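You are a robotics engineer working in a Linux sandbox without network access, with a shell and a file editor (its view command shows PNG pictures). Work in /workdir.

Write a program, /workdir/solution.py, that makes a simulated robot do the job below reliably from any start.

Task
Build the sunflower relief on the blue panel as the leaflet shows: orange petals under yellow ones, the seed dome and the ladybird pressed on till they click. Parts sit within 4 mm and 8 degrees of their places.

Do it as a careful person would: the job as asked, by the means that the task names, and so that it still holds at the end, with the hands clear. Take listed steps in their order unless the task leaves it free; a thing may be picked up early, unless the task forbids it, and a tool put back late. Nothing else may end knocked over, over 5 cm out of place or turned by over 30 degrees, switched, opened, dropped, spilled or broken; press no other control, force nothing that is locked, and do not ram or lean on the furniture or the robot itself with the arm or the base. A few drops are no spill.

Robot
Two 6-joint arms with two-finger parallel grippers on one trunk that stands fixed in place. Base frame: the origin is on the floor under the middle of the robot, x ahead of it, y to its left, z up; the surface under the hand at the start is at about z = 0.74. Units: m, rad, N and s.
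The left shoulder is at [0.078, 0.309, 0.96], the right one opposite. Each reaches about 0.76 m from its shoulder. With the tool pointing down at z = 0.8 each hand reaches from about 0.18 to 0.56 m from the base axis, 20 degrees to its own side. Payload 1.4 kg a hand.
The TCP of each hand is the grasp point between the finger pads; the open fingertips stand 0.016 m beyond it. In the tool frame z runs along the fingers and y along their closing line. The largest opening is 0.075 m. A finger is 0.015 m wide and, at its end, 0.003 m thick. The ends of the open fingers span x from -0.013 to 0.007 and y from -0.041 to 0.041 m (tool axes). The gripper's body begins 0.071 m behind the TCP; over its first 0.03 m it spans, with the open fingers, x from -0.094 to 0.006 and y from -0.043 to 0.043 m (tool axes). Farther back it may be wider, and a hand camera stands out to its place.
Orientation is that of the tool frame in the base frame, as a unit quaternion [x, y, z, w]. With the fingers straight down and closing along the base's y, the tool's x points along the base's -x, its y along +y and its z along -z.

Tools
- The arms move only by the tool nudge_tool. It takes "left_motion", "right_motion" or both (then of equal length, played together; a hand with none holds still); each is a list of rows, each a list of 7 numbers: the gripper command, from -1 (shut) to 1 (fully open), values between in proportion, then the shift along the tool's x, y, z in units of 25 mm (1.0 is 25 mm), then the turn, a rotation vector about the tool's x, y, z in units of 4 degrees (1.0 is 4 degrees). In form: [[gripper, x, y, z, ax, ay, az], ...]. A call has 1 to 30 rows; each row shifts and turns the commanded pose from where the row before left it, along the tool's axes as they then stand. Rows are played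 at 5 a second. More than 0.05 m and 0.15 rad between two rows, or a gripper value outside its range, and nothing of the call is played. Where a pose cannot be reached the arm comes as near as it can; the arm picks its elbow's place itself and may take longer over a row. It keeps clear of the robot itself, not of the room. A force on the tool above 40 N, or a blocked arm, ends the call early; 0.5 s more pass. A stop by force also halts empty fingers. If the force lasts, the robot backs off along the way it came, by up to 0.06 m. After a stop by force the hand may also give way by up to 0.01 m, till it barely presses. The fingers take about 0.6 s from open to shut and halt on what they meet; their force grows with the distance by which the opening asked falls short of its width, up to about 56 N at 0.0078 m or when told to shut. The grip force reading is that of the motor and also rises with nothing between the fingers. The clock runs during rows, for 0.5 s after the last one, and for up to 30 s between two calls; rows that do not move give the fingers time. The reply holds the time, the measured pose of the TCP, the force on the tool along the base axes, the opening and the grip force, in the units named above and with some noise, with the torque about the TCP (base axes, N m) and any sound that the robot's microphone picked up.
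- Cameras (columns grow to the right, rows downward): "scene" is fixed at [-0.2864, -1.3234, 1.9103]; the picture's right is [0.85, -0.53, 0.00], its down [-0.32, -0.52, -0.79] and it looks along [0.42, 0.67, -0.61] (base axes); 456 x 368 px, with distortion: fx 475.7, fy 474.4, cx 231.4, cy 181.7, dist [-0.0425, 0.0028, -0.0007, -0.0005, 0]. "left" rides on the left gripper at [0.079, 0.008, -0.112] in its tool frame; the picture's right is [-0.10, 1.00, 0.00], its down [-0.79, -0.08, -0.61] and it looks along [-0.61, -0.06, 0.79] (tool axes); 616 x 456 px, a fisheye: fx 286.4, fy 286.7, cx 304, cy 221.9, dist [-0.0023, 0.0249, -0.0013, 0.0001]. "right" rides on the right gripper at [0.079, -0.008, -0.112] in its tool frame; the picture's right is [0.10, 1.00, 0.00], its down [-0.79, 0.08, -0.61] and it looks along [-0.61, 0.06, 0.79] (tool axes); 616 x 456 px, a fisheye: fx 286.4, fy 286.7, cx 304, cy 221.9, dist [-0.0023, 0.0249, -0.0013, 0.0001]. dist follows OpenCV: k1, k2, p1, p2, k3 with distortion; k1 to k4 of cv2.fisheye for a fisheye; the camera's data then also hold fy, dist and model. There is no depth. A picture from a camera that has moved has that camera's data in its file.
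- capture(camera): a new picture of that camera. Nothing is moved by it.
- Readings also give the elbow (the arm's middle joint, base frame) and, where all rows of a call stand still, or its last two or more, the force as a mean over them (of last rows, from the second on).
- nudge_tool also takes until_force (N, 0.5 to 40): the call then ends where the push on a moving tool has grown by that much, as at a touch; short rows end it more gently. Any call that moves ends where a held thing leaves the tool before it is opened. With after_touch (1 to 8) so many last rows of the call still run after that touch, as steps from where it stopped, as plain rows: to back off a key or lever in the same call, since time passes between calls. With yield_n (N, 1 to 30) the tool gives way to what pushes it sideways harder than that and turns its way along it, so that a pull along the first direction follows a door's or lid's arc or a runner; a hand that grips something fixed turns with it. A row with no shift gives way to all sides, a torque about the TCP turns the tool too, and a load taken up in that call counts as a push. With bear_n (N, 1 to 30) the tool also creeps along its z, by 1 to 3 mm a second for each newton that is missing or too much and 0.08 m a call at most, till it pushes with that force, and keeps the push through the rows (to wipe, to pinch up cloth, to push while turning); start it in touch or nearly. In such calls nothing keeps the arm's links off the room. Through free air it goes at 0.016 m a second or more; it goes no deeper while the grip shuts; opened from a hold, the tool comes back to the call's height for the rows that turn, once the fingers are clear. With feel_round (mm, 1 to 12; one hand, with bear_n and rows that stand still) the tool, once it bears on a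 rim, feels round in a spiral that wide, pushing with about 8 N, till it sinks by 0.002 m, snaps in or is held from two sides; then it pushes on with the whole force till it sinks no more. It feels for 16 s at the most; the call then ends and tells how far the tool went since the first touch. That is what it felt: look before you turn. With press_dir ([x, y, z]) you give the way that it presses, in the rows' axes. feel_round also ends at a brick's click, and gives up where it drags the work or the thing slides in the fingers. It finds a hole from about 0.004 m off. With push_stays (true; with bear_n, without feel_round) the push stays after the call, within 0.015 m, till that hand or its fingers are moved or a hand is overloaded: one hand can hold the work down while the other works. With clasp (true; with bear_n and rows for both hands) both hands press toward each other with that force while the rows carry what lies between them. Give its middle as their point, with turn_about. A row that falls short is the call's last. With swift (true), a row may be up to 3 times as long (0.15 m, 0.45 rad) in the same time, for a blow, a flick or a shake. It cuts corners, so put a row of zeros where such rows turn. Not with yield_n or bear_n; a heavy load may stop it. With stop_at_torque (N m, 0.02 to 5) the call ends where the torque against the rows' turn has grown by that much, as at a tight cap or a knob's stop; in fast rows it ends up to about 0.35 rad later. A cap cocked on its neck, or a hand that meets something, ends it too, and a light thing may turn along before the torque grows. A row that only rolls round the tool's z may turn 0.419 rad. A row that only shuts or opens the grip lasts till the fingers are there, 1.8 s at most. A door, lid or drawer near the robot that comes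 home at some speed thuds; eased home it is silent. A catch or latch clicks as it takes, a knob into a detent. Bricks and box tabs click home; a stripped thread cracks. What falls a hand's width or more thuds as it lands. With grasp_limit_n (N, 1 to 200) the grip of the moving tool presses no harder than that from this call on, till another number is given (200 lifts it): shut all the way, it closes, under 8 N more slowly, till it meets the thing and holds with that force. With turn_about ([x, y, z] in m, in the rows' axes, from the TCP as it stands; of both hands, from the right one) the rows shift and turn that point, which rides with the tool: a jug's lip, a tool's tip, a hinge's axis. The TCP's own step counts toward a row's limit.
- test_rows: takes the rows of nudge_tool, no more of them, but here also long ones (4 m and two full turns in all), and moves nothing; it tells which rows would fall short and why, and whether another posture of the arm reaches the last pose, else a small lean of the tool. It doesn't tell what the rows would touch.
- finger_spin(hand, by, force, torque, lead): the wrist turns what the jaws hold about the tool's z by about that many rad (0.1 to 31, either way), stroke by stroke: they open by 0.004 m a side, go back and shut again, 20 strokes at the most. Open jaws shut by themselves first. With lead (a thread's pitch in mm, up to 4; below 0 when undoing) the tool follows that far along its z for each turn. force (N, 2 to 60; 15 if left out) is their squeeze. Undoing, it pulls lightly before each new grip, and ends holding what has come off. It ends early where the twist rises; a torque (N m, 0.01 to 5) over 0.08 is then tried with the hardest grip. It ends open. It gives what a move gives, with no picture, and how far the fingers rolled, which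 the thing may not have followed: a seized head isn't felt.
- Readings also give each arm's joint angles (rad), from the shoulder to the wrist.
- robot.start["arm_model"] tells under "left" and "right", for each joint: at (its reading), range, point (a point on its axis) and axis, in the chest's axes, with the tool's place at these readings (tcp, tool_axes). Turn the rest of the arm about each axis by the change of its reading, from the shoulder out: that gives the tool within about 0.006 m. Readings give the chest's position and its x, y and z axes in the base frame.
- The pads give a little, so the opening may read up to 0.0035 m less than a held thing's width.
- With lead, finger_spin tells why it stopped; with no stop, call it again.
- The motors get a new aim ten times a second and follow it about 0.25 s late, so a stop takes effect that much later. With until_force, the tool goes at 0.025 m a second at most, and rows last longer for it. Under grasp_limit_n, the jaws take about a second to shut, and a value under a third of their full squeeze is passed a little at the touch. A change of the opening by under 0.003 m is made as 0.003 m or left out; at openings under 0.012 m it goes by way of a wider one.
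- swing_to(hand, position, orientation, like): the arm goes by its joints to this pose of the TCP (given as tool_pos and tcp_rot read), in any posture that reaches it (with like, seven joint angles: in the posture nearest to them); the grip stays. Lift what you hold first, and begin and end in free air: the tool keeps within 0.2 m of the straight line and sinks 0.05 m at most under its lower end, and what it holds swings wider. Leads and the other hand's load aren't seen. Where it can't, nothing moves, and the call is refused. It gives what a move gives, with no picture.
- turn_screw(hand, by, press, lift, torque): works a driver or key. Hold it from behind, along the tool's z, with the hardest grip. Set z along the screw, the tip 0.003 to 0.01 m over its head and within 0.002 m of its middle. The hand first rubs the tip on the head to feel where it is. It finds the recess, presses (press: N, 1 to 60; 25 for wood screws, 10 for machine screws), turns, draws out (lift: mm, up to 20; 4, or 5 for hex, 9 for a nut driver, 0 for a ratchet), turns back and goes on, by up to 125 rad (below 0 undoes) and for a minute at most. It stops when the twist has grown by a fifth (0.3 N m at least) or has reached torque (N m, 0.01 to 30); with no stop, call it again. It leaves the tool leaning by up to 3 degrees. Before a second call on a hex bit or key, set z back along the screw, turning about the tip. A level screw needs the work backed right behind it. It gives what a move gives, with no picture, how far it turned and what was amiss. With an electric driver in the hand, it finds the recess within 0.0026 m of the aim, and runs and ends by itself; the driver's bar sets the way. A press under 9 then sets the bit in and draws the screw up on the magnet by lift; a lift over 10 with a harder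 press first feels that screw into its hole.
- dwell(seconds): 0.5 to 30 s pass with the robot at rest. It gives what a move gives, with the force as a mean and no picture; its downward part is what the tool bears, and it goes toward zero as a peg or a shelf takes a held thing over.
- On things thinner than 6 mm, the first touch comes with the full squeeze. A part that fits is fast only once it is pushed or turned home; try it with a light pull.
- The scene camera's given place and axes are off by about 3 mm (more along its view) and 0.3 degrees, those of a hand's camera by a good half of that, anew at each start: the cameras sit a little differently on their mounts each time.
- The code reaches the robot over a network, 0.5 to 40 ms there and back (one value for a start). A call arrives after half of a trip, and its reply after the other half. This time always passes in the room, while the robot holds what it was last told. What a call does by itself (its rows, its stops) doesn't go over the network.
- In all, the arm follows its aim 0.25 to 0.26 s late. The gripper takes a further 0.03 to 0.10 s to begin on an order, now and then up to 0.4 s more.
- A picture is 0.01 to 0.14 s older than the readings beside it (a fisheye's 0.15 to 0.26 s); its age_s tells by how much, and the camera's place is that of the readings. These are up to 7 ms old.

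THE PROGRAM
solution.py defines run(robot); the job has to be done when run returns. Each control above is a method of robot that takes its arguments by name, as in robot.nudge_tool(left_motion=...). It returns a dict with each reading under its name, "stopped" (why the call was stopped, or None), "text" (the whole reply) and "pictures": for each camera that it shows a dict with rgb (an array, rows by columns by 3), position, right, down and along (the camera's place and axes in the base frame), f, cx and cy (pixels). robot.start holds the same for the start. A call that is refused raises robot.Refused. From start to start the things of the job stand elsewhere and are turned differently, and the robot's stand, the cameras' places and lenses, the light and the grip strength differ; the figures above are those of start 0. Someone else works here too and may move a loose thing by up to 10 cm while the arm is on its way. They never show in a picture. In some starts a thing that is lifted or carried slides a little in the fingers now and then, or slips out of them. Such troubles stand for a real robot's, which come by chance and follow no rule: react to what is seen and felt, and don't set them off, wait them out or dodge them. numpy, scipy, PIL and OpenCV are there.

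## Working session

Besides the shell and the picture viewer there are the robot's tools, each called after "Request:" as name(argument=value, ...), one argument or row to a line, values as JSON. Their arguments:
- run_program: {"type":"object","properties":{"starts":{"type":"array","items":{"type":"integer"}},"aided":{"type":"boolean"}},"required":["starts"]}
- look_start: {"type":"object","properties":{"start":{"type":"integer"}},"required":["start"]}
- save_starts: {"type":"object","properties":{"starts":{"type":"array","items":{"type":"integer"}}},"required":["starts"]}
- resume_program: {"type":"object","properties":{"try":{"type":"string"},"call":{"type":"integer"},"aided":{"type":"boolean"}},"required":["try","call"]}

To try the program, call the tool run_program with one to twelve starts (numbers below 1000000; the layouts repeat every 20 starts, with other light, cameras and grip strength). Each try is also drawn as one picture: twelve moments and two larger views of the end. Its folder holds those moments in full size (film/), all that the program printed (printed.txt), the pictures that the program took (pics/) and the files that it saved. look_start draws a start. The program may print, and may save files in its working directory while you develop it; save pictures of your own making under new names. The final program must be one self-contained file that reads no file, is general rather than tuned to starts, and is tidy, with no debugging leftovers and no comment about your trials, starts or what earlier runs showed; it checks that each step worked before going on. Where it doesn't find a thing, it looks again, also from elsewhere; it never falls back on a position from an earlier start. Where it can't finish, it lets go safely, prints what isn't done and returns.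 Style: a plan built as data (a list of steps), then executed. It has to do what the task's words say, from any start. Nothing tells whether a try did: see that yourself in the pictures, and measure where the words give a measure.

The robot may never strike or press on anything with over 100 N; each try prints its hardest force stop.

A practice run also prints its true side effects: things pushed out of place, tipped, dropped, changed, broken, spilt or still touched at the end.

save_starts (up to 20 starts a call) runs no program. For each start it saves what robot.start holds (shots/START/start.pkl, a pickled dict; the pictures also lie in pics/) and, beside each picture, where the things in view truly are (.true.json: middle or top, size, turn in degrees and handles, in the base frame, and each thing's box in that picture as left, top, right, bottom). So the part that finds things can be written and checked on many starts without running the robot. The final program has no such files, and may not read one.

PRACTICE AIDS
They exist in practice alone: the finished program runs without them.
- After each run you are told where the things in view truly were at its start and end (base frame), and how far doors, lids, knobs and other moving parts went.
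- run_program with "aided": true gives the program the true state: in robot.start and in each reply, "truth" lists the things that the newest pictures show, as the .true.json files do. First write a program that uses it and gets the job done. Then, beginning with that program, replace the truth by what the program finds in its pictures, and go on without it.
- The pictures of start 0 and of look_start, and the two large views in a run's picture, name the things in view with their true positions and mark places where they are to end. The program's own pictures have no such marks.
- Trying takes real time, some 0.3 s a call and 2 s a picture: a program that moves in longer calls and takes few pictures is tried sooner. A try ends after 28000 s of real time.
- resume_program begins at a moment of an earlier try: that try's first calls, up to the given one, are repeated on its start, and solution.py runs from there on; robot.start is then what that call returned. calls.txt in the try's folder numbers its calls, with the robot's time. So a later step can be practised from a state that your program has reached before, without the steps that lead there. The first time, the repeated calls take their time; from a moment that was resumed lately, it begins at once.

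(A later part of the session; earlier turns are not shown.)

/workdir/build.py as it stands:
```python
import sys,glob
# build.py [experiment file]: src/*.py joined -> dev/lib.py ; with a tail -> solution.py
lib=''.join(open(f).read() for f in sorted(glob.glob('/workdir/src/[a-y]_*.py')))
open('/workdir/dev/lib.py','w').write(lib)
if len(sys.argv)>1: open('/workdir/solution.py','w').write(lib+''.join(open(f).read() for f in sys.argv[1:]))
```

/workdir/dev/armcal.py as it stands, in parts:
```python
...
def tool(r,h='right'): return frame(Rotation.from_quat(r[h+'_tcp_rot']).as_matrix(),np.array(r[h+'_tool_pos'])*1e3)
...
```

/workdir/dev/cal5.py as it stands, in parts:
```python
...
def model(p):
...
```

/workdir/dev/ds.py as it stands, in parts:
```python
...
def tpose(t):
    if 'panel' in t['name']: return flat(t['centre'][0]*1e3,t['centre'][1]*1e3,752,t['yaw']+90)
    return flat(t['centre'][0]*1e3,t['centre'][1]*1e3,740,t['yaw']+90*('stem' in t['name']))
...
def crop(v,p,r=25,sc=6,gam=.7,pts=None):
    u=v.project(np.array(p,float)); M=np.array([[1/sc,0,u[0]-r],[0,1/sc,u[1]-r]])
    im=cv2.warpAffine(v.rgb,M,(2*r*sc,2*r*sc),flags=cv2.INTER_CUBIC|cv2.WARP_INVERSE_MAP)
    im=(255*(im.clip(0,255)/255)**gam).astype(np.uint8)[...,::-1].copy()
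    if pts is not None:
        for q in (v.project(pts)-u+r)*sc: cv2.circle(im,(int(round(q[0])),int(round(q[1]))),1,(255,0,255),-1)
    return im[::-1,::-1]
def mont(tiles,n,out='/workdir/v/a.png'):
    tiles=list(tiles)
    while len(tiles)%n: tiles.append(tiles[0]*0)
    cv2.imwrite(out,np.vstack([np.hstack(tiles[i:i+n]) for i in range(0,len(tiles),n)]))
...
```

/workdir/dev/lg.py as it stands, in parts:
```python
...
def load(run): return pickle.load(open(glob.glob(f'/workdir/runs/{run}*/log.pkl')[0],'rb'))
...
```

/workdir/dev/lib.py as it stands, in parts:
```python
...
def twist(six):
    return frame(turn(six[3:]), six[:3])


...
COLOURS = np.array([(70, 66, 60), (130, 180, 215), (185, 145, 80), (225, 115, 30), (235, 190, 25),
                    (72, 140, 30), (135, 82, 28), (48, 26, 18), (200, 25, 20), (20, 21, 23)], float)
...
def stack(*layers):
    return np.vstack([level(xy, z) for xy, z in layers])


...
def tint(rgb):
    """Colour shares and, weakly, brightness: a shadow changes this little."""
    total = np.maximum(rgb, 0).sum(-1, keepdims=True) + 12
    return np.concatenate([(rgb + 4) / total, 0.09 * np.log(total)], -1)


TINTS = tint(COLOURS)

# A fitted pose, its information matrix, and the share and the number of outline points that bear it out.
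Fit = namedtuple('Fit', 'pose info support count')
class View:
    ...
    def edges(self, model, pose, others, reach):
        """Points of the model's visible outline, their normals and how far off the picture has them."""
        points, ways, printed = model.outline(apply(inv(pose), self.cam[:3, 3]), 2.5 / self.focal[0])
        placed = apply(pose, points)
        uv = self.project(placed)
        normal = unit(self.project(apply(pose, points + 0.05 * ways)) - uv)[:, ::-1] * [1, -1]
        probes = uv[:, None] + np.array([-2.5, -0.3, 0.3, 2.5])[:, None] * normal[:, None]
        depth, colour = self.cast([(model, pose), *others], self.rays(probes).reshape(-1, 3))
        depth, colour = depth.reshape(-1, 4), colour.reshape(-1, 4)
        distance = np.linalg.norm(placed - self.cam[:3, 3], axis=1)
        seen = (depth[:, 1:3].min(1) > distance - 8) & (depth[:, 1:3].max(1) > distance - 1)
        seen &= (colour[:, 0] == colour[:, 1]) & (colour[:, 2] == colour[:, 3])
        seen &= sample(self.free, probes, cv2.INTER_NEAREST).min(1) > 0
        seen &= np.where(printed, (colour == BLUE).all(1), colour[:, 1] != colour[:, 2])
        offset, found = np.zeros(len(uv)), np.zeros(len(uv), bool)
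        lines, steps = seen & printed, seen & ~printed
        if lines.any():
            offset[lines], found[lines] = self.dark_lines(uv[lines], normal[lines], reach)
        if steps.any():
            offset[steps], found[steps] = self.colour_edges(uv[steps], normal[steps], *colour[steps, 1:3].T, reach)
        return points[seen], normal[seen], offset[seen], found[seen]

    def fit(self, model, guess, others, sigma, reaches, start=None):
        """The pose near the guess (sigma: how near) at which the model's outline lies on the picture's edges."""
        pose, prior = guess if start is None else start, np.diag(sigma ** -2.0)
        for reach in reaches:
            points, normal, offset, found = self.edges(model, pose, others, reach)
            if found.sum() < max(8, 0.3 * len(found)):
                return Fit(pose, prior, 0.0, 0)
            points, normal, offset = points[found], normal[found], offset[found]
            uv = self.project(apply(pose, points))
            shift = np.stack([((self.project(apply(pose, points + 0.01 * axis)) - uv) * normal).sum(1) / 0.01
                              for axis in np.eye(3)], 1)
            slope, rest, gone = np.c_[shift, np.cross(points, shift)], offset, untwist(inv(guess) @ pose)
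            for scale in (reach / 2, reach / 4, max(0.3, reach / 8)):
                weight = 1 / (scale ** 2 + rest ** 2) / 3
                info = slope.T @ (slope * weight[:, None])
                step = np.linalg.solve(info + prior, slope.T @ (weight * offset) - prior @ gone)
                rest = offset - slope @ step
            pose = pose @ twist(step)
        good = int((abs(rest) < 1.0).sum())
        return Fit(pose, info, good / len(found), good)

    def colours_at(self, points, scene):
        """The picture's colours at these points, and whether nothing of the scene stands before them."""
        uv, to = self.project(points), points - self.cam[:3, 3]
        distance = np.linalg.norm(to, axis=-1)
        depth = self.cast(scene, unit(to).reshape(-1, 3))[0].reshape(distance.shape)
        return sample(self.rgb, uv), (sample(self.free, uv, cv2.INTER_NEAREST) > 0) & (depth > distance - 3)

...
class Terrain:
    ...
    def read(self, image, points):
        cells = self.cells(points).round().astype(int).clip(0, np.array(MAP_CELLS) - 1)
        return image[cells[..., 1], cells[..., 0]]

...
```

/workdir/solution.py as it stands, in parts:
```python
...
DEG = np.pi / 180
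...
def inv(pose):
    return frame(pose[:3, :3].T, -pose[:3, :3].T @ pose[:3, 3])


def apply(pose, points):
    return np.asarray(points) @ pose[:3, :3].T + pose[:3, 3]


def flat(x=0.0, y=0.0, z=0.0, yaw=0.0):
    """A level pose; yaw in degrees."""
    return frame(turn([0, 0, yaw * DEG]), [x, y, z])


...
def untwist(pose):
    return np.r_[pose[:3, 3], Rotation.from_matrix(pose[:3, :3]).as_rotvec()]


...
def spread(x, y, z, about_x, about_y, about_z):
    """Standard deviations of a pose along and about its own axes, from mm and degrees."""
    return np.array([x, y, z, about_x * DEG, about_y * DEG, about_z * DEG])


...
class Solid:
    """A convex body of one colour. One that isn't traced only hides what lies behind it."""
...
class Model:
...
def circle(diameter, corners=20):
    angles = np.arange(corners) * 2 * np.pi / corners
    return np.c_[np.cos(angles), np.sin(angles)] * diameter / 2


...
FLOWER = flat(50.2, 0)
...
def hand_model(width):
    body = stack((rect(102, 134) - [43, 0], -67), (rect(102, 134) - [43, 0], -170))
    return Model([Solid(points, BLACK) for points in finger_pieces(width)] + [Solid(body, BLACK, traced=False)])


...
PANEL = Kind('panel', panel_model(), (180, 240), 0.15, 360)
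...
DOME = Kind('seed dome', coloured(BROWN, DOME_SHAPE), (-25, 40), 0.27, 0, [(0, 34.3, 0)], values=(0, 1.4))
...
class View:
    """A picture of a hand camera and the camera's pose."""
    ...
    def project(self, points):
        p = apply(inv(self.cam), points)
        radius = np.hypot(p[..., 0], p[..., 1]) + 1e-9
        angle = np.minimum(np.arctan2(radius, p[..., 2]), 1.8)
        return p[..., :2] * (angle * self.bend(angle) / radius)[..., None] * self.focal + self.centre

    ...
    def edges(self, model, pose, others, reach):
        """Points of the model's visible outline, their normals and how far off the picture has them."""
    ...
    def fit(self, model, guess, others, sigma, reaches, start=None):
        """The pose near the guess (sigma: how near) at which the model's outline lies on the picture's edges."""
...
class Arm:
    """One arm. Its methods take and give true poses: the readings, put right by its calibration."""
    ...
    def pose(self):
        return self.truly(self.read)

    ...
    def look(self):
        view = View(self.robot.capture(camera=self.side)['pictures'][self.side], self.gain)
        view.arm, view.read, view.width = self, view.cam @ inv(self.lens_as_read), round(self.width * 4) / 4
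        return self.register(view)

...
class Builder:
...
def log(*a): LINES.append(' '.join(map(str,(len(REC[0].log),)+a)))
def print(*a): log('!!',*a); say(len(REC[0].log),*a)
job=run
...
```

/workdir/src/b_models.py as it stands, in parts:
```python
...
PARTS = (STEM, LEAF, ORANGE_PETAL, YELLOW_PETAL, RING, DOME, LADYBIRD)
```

View /workdir/v/a.png

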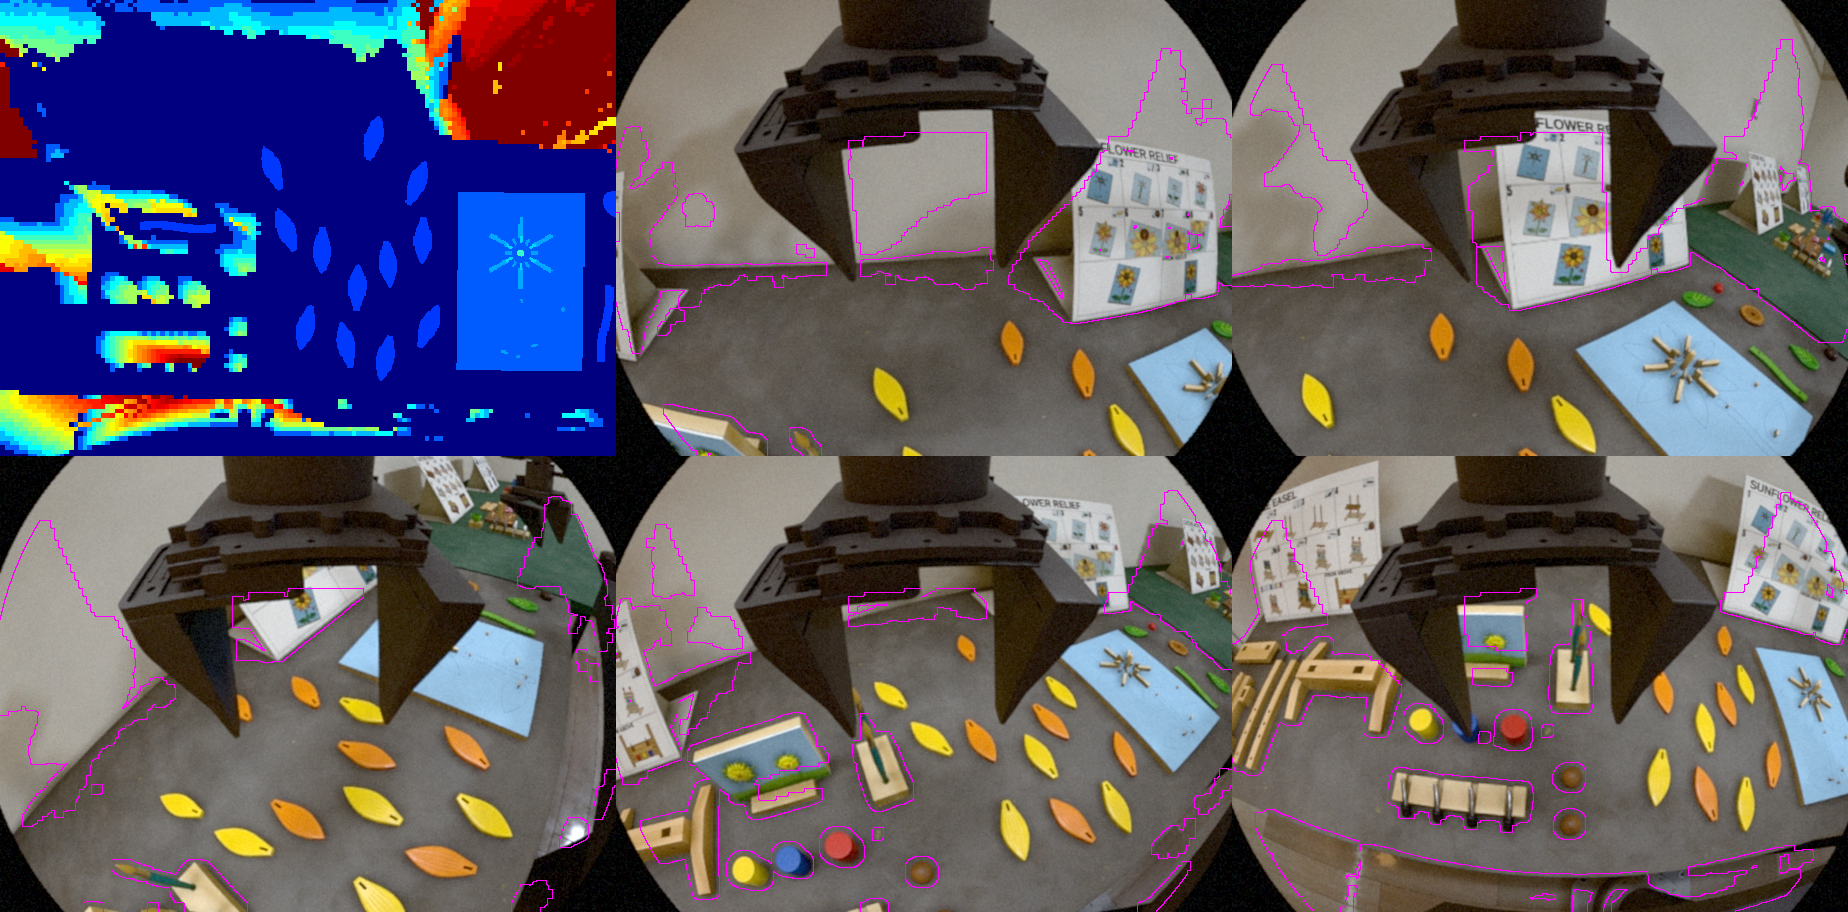

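```bash
cd /workdir/dev && cat > rp.py <<'E'
# replay a logged run through the current solution up to a call; returns the builder. Calls are matched by index.
import sys,pickle,glob,importlib.util,numpy as np,cv2
class Done(BaseException): pass
class Play:
    Refused=RuntimeError
    def __init__(s,start,log,stop): s.start,s.log,s.i,s.stop=start,log,0,stop
    def __getattr__(s,n):
        def f(**k):
            if s.i>=s.stop: raise Done
            m,kk,r=s.log[s.i]; assert m==n,(s.i,m,n); s.i+=1; return r
        return f
def module(run):
    d=glob.glob(f'/workdir/runs/{run}')[0]; spec=importlib.util.spec_from_file_location('sol',d+'/solution.py'); S=importlib.util.module_from_spec(spec); sys.modules['sol']=S; spec.loader.exec_module(S); return S,d
def states(run,calls):
    """state at the given captures of a run, by replaying with that run's own program"""
    S,d=module(run); start,log=pickle.load(open(d+'/log.pkl','rb')); R=Play(start,log,max(calls)+1); out={}; Bs=[]
    S.log=S.print=lambda *a:None
    init=S.Builder.__init__; look=S.Arm.look
    def i2(s,r): init(s,r); Bs.append(s)
    def l2(a):
        i=R.i; v=look(a); b=Bs[0]
        if i in calls: out[i]=dict(pic=log[i][2]['pictures'][a.side],gain=a.gain,cam=v.cam,tool=v.tool,width=v.width,panel=b.panel,bpanel=b.bench.panel and b.bench.panel.pose,grip=b.held and b.held.grip,
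            relief=[(s.points,s.colour,s.traced) for s in b.bench.relief.solids],loose=[(t.kind.name,t.pose) for t in b.bench.loose],truth=log[i][2].get('truth'))
        return v
    S.Builder.__init__=i2; S.Arm.look=l2
    try: S.job(R)
    except Done: pass
    except AssertionError as e: print('diverged',e)
    return out
if __name__=='__main__':
    pickle.dump(states(sys.argv[1],set(range(2000))),open(f'/tmp/S_{sys.argv[1]}.pkl','wb'))
E
cat > st.py <<'E'
from ds import *
def states(run): return pickle.load(open(f'/tmp/S_{run}.pkl','rb'))
def view(d):
    v=View(d['pic'],d['gain']); v.cam,v.tool,v.width=d['cam'],d['tool'],d['width']; v.hand=(hand_model(v.width),v.tool); return v
def relief(d): return Model([Solid(*s) for s in d['relief']],PANEL.model.lines)
def six(T): u=untwist(T); return np.r_[u[:3],u[3:]/DEG]
def drawn(v,model,pose,others,r=60,sc=3,at=None,reach=2):
    p,n,o,f=v.edges(model,pose,others,reach); c=pose[:3,3] if at is None else at
    im=crop(v,c,r,sc)[::-1,::-1].copy(); u=v.project(np.array(c,float))
    for q,ff,oo in zip((v.project(apply(pose,p))-u+r)*sc,f,o): cv2.circle(im,(int(round(q[0])),int(round(q[1]))),1,(0,255,0) if ff and abs(oo)<1 else (255,0,255),-1)
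    return im[::-1,::-1]
E
time python rp.py 013_start1; cat > m13.py <<'E'
from st import *
S=states('013_start1'); tiles=[]
for i in (602,604,606,608,610,628,630,634,638,645):
    d=S[i]; v=view(d); R=relief(d); P=d['panel'] if d['panel'] is not None else d['bpanel']
    g=v.tool@inv(d['grip']) if d['grip'] is not None else P@FLOWER@flat(z=25.4)
    f=v.fit(R,P,[v.hand,(DOME.model,g)],spread(5,5,4,1,1,1),(12,7,4,2,2)); P=f.pose
    if d['grip'] is None: g=P@FLOWER@flat(z=25.4)
    o=[v.hand,(R,P)]; f=v.fit(DOME.model,g,o,spread(1.5,.5,1,1,2,2),(7,4,2,2)); print(i,f.support,f.count)
    tiles.append(drawn(v,DOME.model,f.pose,o,r=55,sc=3,at=g[:3,3]+[0,0,8]))
mont(tiles,5)
E
python m13.py
```

```text
602 0.7777777777777778 56
604 0.5818181818181818 32
606 0.5915492957746479 42
608 0.5416666666666666 39
610 0.4647887323943662 33
628 0.7777777777777778 56
630 0.4714285714285714 33
634 0.6071428571428571 34
638 0.6607142857142857 37
645 0.3392857142857143 19
real	2m11.863s
user	3m2.820s
sys	0m0.675s
```

View /workdir/v/a.png

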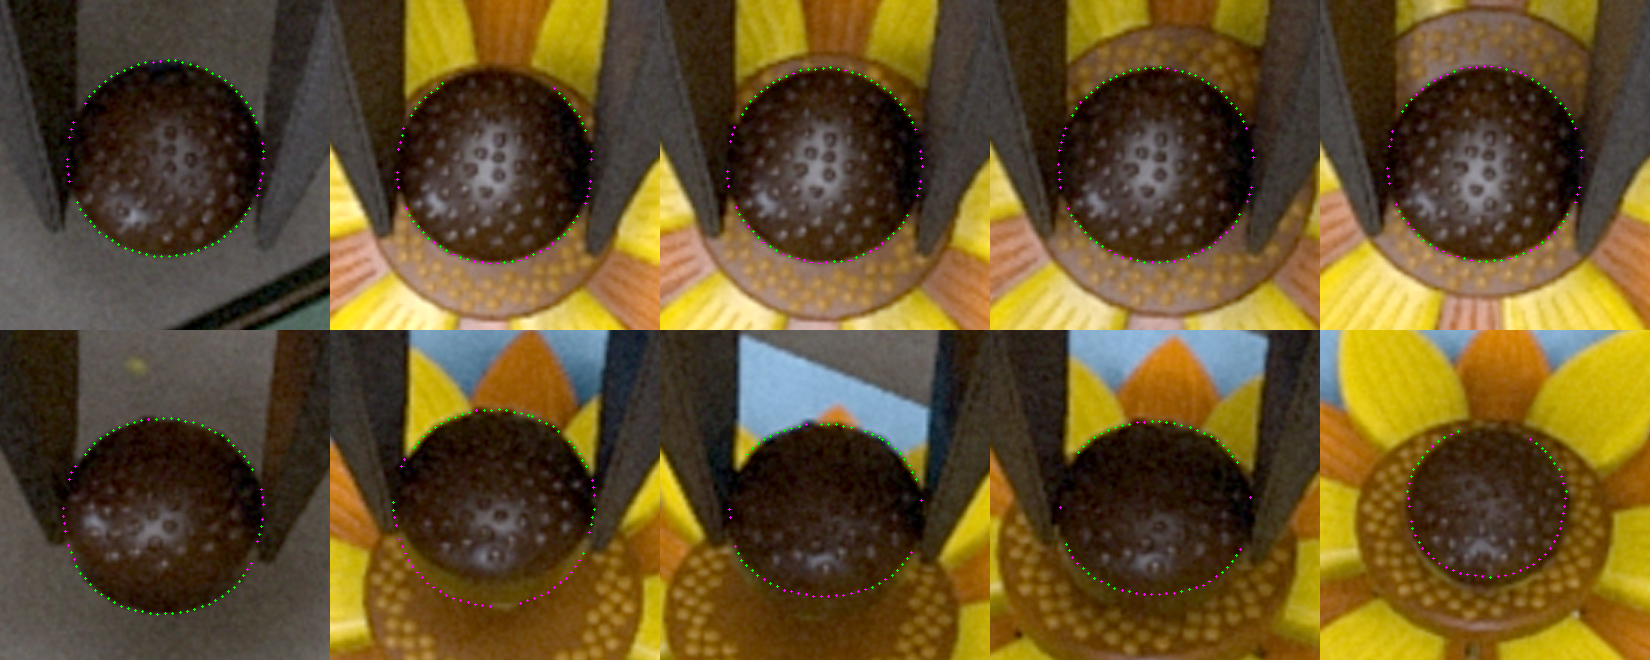

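```bash
cd /workdir/dev && cat > m14.py <<'E'
from st import *
import re
NAME={'stem':'flower stem','leaf':'green leaf'}
def frames(run):
    S=states(run); L=[l.split() for l in open(f'../runs/{run}/log.txt')]; starts=[(int(l[0]),next(k for k in PARTS if ' '.join(l[2:]).startswith(k.name))) for l in L if l[1]=='==']
    out=[]
    for i,d in S.items():
        if d['grip'] is None: continue
        n,kind=[s for s in starts if s[0]<=i][-1]; v=view(d); R=relief(d); g=v.tool@inv(d['grip'])
        f=v.fit(R,d['bpanel'],[v.hand,(kind.model,g)],spread(5,5,4,1,1,1),(12,7,4,2,2)); P=f.pose if f.support>.5 else None
        T=[t for t in d['truth'] if t['name']==NAME.get(kind.name,kind.name)]; TP=[t for t in d['truth'] if 'panel' in t['name']]; rel=None
        if T and TP and P is not None:
            t=min(T,key=lambda t:np.linalg.norm(np.array(t['centre'])*1e3-g[:3,3])); c=np.array(t['centre'])*1e3
            if np.linalg.norm(c-g[:3,3])<30: rel=apply(P@inv(tpose(TP[0])),c)
        out.append(dict(i=i,n=n,kind=kind.name,P=P if P is not None else d['bpanel'],true=rel,ps=(f.support,f.count)))
    pickle.dump(out,open(f'/tmp/F_{run}.pkl','wb'))
if __name__=='__main__':
    run=sys.argv[1]; frames(run); S=states(run); F=pickle.load(open(f'/tmp/F_{run}.pkl','rb')); last=None
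    for f in F:
        if f['true'] is None or f['n'] not in (112,157,183,230,529): continue
        d=S[f['i']]; kind=next(k for k in PARTS if k.name==f['kind'])
        if f['n']!=last: g0=d['grip']; last=f['n']; print()
        print(f['i'],f['kind'][:6],'true vs nominal',apply(g0@inv(d['tool']),f['true'])-[0,0,kind.height/2],'true vs used',apply(d['grip']@inv(d['tool']),f['true'])-[0,0,kind.height/2],np.round(f['ps'],2))
    print(S[200]['truth'][:2])
E
python m14.py 013_start1
```

```text
119 orange true vs nominal [ 0.76  0.08 -0.73] true vs used [ 0.76  0.08 -0.73] [  0.95 396.  ]
121 orange true vs nominal [ 1.19  0.2  -0.66] true vs used [ 0.51  0.05 -0.53] [  0.96 799.  ]
123 orange true vs nominal [ 0.81  0.14 -0.61] true vs used [-1.31 -0.17  0.88] [  0.97 878.  ]
125 orange true vs nominal [ 0.51  0.95 -0.78] true vs used [-2.14  0.61  1.29] [  0.96 928.  ]
127 orange true vs nominal [ 0.64  0.36 -0.31] true vs used [-0.77  0.1   1.29] [  0.97 966.  ]

163 orange true vs nominal [-1.71 -0.03 -0.78] true vs used [-1.71 -0.03 -0.78] [  0.9 320. ]
165 orange true vs nominal [-0.36 -0.25  0.05] true vs used [-1.04 -0.14  0.02] [  0.98 722.  ]
167 orange true vs nominal [ 0.42 -0.44 -0.35] true vs used [ 4.08 -0.25  2.89] [  0.96 745.  ]
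169 orange true vs nominal [ 0.02 -0.61 -0.25] true vs used [ 3.49 -0.33  2.73] [  0.94 717.  ]
171 orange true vs nominal [ 0.01 -0.48  0.09] true vs used [ 3.13 -0.21  2.75] [  0.96 730.  ]
173 orange true vs nominal [-0.47 -0.88 -0.34] true vs used [ 2.52 -0.62  2.19] [  0.95 724.  ]
175 orange true vs nominal [-0.1  -0.29 -0.67] true vs used [ 2.67 -0.12  1.61] [  0.97 724.  ]

193 orange true vs nominal [-1.76 -4.8  -0.48] true vs used [-1.76 -4.8  -0.48] [ 0.84 94.  ]
195 orange true vs nominal [-1.23 -0.15 -0.97] true vs used [ 0.15 -0.26  0.05] [  0.87 607.  ]
197 orange true vs nominal [-1.22 -0.47 -0.7 ] true vs used [ 6.69 -0.91  2.77] [  0.9 617. ]
201 orange true vs nominal [-0.7   0.35 -0.38] true vs used [ 2.57 -0.2   1.55] [  0.82 564.  ]
214 orange true vs nominal [-1.33 -0.41 -0.69] true vs used [-4.46 -0.39 -2.35] [  0.82 567.  ]

239 orange true vs nominal [-0.31 -0.64 -0.39] true vs used [-0.31 -0.64 -0.39] [  0.88 210.  ]
242 orange true vs nominal [-1.22  0.48 -0.31] true vs used [-1.2   0.34  0.66] [  0.9 858. ]
244 orange true vs nominal [-1.86  1.02  0.29] true vs used [-1.11  0.86  0.77] [   0.87 1022.  ]
246 orange true vs nominal [-1.91  0.54 -0.08] true vs used [-1.24  0.28  0.56] [   0.82 1078.  ]
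248 orange true vs nominal [-1.82  0.8  -0.41] true vs used [-0.8   0.69 -0.38] [   0.83 1112.  ]

536 yellow true vs nominal [-0.24 -0.67 -0.74] true vs used [-0.24 -0.67 -0.74] [  0.86 319.  ]
538 yellow true vs nominal [-1.47 -0.64  0.12] true vs used [-0.38 -0.66 -0.82] [  0.78 702.  ]
540 yellow true vs nominal [-0.69 -0.14 -0.52] true vs used [ 0.36 -0.17 -0.92] [  0.77 713.  ]
542 yellow true vs nominal [-0.57 -0.58  0.05] true vs used [ 0.45 -0.64 -0.09] [  0.76 721.  ]
544 yellow true vs nominal [-0.85 -0.83 -0.04] true vs used [ 0.05 -0.91 -0.17] [  0.75 723.  ]
546 yellow true vs nominal [-0.7  -0.78 -0.03] true vs used [ 0.07 -0.86  0.06] [  0.74 711.  ]
548 yellow true vs nominal [-0.81 -1.1  -0.51] true vs used [-0.11 -1.19 -0.34] [  0.74 713.  ]
550 yellow true vs nominal [-0.65 -0.92 -0.36] true vs used [ 0.09 -1.03  0.02] [  0.76 728.  ]
552 yellow true vs nominal [-0.66 -0.72 -0.03] true vs used [ 0.02 -0.85  0.34] [  0.74 710.  ]
554 yellow true vs nominal [-0.95 -0.44  0.2 ] true vs used [-0.2  -0.55  0.51] [  0.75 721.  ]
557 yellow true vs nominal [-0.97 -0.84  0.05] true vs used [-0.18 -0.94  0.22] [  0.76 721.  ]
559 yellow true vs nominal [-0.53 -0.26  0.19] true vs used [ 0.47 -0.35  0.24] [  0.76 718.  ]
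561 yellow true vs nominal [-0.53 -0.22  0.13] true vs used [ 0.39 -0.29  0.12] [  0.75 716.  ]
563 yellow true vs nominal [-0.97 -0.95 -0.58] true vs used [-0.1  -1.01 -0.6 ] [  0.73 708.  ]Traceback (most recent call last):
  File "/workdir/dev/m14.py", line 24, in <module>
    print(S[200]['truth'][:2])
          ~^^^^^
KeyError: 200
```

```bash
cd /workdir/dev && cat > m15.py <<'E'
from st import *
run=sys.argv[1]; S=states(run); F=pickle.load(open(f'/tmp/F_{run}.pkl','rb')); by={}
for f in F: by.setdefault(f['n'],[]).append(f)
for n,fs in by.items():
    kind=next(k for k in PARTS if k.name==fs[0]['kind']); g0=S[fs[0]['i']]['grip']
    e=np.array([apply(g0@inv(S[f['i']]['tool']),f['true'])-[0,0,kind.height/2] for f in fs if f['true'] is not None and f['ps'][1]>300])
    tl=[t.get('tilt') for f in fs for t in S[f['i']]['truth'] if kind.name.split()[-1] in t['name'] and np.linalg.norm(np.array(t['centre'])*1e3-S[f['i']]['tool'][:3,3])<30]
    print(n,kind.name,len(fs),len(e),*((e.mean(0),e.std(0)) if len(e) else ()),tl[:8])
print([t['name'] for t in S[634]['truth']])
E
python m15.py 013_start1
```

```text
34 stem 8 8 [-0.71  0.82 -0.53] [0.44 0.29 0.26] [0, 2, 1, 1, 1, 1, 1, 1]
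62 leaf 6 6 [ 1.13  0.5  -0.32] [0.74 0.4  0.31] [0, 1, 1, 1, 0, 0]
86 leaf 6 6 [ 0.34 -0.4  -0.15] [0.91 0.3  0.35] [1, 1, 1, 1, 1, 2]
112 orange petal 5 5 [ 0.78  0.34 -0.62] [0.23 0.31 0.16] [1, 1, 1, 2, 2]
135 orange petal 5 4 [ 0.21 -0.18 -0.19] [0.26 0.23 0.18] [2, 0, 1, 1, 2]
157 orange petal 7 7 [-0.31 -0.42 -0.32] [0.63 0.25 0.3 ] [1, 1, 2, 2, 1, 1, 1]
183 orange petal 15 4 [-1.12 -0.17 -0.68] [0.25 0.32 0.21] [1, 1, 2, 2, 1, 1, 1, 2]
230 orange petal 5 4 [-1.7   0.71 -0.13] [0.28 0.22 0.27] [1, 1, 1, 0, 1]
256 orange petal 2 0 [1, 0]
275 orange petal 9 8 [-0.21 -0.44 -0.37] [0.26 0.21 0.22] [1, 1, 1, 1, 2, 1, 2, 2]
307 yellow petal 6 5 [ 0.64 -0.57 -0.33] [0.34 0.11 0.25] [1, 1, 2, 2, 2, 2]
331 yellow petal 8 8 [ 0.85 -0.64 -0.26] [0.37 0.45 0.31] [1, 0, 1, 2, 2, 3, 3, 3]
368 yellow petal 8 7 [-1.21 -0.08 -0.22] [0.27 0.33 0.32] [1, 0, 0, 1, 1, 1, 1, 0]
404 yellow petal 2 0 [0, 0]
420 yellow petal 5 4 [-2.29  0.57 -0.51] [0.09 0.12 0.21] [1, 0, 0, 0, 1]
455 yellow petal 2 0 [0, 1]
481 yellow petal 9 8 [-0.87  0.23 -0.47] [0.26 0.26 0.29] [0, 1, 2, 3, 3, 3, 3, 4]
511 yellow petal 2 0 [1, 0]
529 yellow petal 14 14 [-0.76 -0.65 -0.15] [0.28 0.28 0.31] [1, 2, 1, 1, 1, 1, 1, 1]
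571 seed ring 6 0 []
595 seed dome 6 0 []
622 seed dome 6 0 []
['blue relief panel', 'orange petal', 'orange petal', 'orange petal', 'orange petal', 'orange petal', 'orange petal', 'yellow petal', 'yellow petal', 'yellow petal', 'yellow petal', 'yellow petal', 'yellow petal', 'green leaf', 'green leaf', 'flower stem']
```

```bash
cd /workdir && python - <<'E'
p='/workdir/src/c_vision.py'; s=open(p).read()
s=s.replace('''        return points[seen], normal[seen], offset[seen], found[seen]
''','''        return points[seen], normal[seen], offset[seen], found[seen], steps[seen]
''')
s=s.replace('''"""Points of the model's visible outline, their normals and how far off the picture has them."""''','''"""Points of the visible outline, their normals, how far off the picture has them, if at all, and which are rims."""''')
old=s[s.index('        pose, prior = guess if start'):s.index('    def colours_at')]
new='''        pose, prior = guess, np.diag(np.r_[sigma, SWELL] ** -2.0)
        for reach in reaches:
            points, normal, offset, found, rim = self.edges(model, pose, others, reach)
            if found.sum() < max(8, 0.3 * len(found)):
                return Fit(pose, prior[:6, :6], 0.0, 0)
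            points, normal, offset = points[found], normal[found], offset[found]
            uv = self.project(apply(pose, points))
            shift = np.stack([((self.project(apply(pose, points + 0.01 * axis)) - uv) * normal).sum(1) / 0.01
                              for axis in np.eye(3)], 1)
            slope, rest = np.c_[shift, np.cross(points, shift), rim[found]], offset
            for scale in (reach / 2, reach / 4, max(0.3, reach / 8)):
                weight = 1 / (scale ** 2 + rest ** 2) / 3
                info = slope.T @ (slope * weight[:, None])
                step = np.linalg.solve(info + prior, slope.T @ (weight * offset) - prior @ np.r_[untwist(inv(guess) @ pose), 0])
                rest = offset - slope @ step
            pose = pose @ twist(step[:6])
        good = int((abs(rest) < 1.0).sum())
        return Fit(pose, (info - np.outer(info[6], info[6]) / (info + prior)[6, 6])[:6, :6], good / len(found), good)

'''
s=s.replace(old,new).replace("def fit(self, model, guess, others, sigma, reaches, start=None):","def fit(self, model, guess, others, sigma, reaches):")
s=s.replace("TINTS = tint(COLOURS)\n","TINTS = tint(COLOURS)\nSWELL = 0.5  # px by which light and blur may widen or narrow all that a picture shows\n")
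open(p,'w').write(s)
E
python build.py; cd dev; sed -i 's/p,n,o,f=v.edges/p,n,o,f,_=v.edges/' st.py; cat > m16.py <<'E'
from st import *
import lib
run=sys.argv[1]; S=states(run); F=pickle.load(open(f'/tmp/F_{run}.pkl','rb')); by={}
for f in F: by.setdefault(f['n'],[]).append(f)
C=[]
for n,fs in by.items():
    kind=next(k for k in PARTS if k.name==fs[0]['kind']); g0=S[fs[0]['i']]['grip']
    e=[apply(g0@inv(S[f['i']]['tool']),f['true'])-[0,0,kind.height/2] for f in fs if f['true'] is not None and f['ps'][1]>300]
    if len(e)<4: continue
    e=np.mean(e,0)
    for j,f in enumerate(fs[:6]):
        d=S[f['i']]; v=view(d); C.append((kind,v,v.tool@inv(g0),[v.hand,(relief(d),f['P'])],e,j,n))
def ev(tag,sig,slide=np.zeros(6)):
    E=[];Q=[]
    for kind,v,g,o,e,j,n in C:
        f=v.fit(kind.model,g@twist(slide),o,sig,(7,4,2,2)); u=six(inv(g)@f.pose); u[:3]=apply(inv(g)@f.pose,[0,0,4])-[0,0,4]-e; E.append(u); Q.append(f.support)
    E=np.array(E); first=np.array([c[5]==0 for c in C]); print(tag,'mean',E.mean(0),'sd',E.std(0),'max',abs(E).max(0),'first sd',E[first].std(0)[:3],'sup',np.round([np.mean(Q),min(Q)],2))
for sw in (.001,.5,1.5):
    lib.SWELL=sw
    ev(f'{sw} wide',spread(3,1,2,1,4,4)); ev(f'{sw} mid ',spread(1.5,.5,1,1,2,2)); ev(f'{sw} tight',spread(1.5,.5,.4,.7,1,1))
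E
python m16.py 013_start1
```

```text
0.001 wide mean [ 0.21  0.09 -0.05  0.02  0.    0.07] sd [0.85 0.43 0.85 0.35 1.05 0.42] max [3.13 0.75 2.54 1.02 2.25 1.3 ] first sd [0.59 0.45 0.75] sup [0.87 0.58]
0.001 mid  mean [0.26 0.09 0.01 0.02 0.05 0.06] sd [0.6  0.43 0.49 0.37 0.87 0.38] max [2.53 0.76 1.38 1.01 1.8  0.79] first sd [0.49 0.45 0.55] sup [0.86 0.55]
0.001 tight mean [0.24 0.09 0.17 0.01 0.14 0.06] sd [0.52 0.44 0.25 0.2  0.69 0.36] max [2.4  0.76 0.81 0.53 1.63 0.88] first sd [0.38 0.45 0.31] sup [0.86 0.57]
0.5 wide mean [ 0.31  0.09 -0.1   0.03 -0.05  0.08] sd [0.61 0.43 0.6  0.33 1.02 0.41] max [2.44 0.76 2.02 1.06 2.34 1.  ] first sd [0.51 0.45 0.6 ] sup [0.87 0.61]
0.5 mid  mean [0.27 0.08 0.07 0.03 0.03 0.06] sd [0.5  0.43 0.35 0.36 0.88 0.38] max [1.76 0.74 1.04 1.03 1.96 0.78] first sd [0.42 0.45 0.38] sup [0.87 0.57]
0.5 tight mean [0.22 0.08 0.25 0.02 0.1  0.05] sd [0.54 0.44 0.2  0.2  0.65 0.36] max [2.42 0.75 0.76 0.54 1.55 0.79] first sd [0.48 0.46 0.22] sup [0.86 0.56]
1.5 wide mean [ 0.38  0.09 -0.07  0.03 -0.06  0.09] sd [0.62 0.43 0.64 0.33 1.08 0.42] max [1.8  0.77 1.67 1.03 2.84 1.22] first sd [0.52 0.45 0.57] sup [0.86 0.59]
1.5 mid  mean [0.29 0.08 0.11 0.03 0.05 0.07] sd [0.53 0.44 0.38 0.34 0.9  0.39] max [1.65 0.74 0.93 1.05 2.02 0.86] first sd [0.46 0.45 0.35] sup [0.86 0.61]
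1.5 tight mean [0.22 0.08 0.27 0.02 0.11 0.05] sd [0.54 0.44 0.2  0.19 0.64 0.36] max [2.28 0.76 0.7  0.53 1.51 0.78] first sd [0.53 0.46 0.21] sup [0.86 0.6 ]
```

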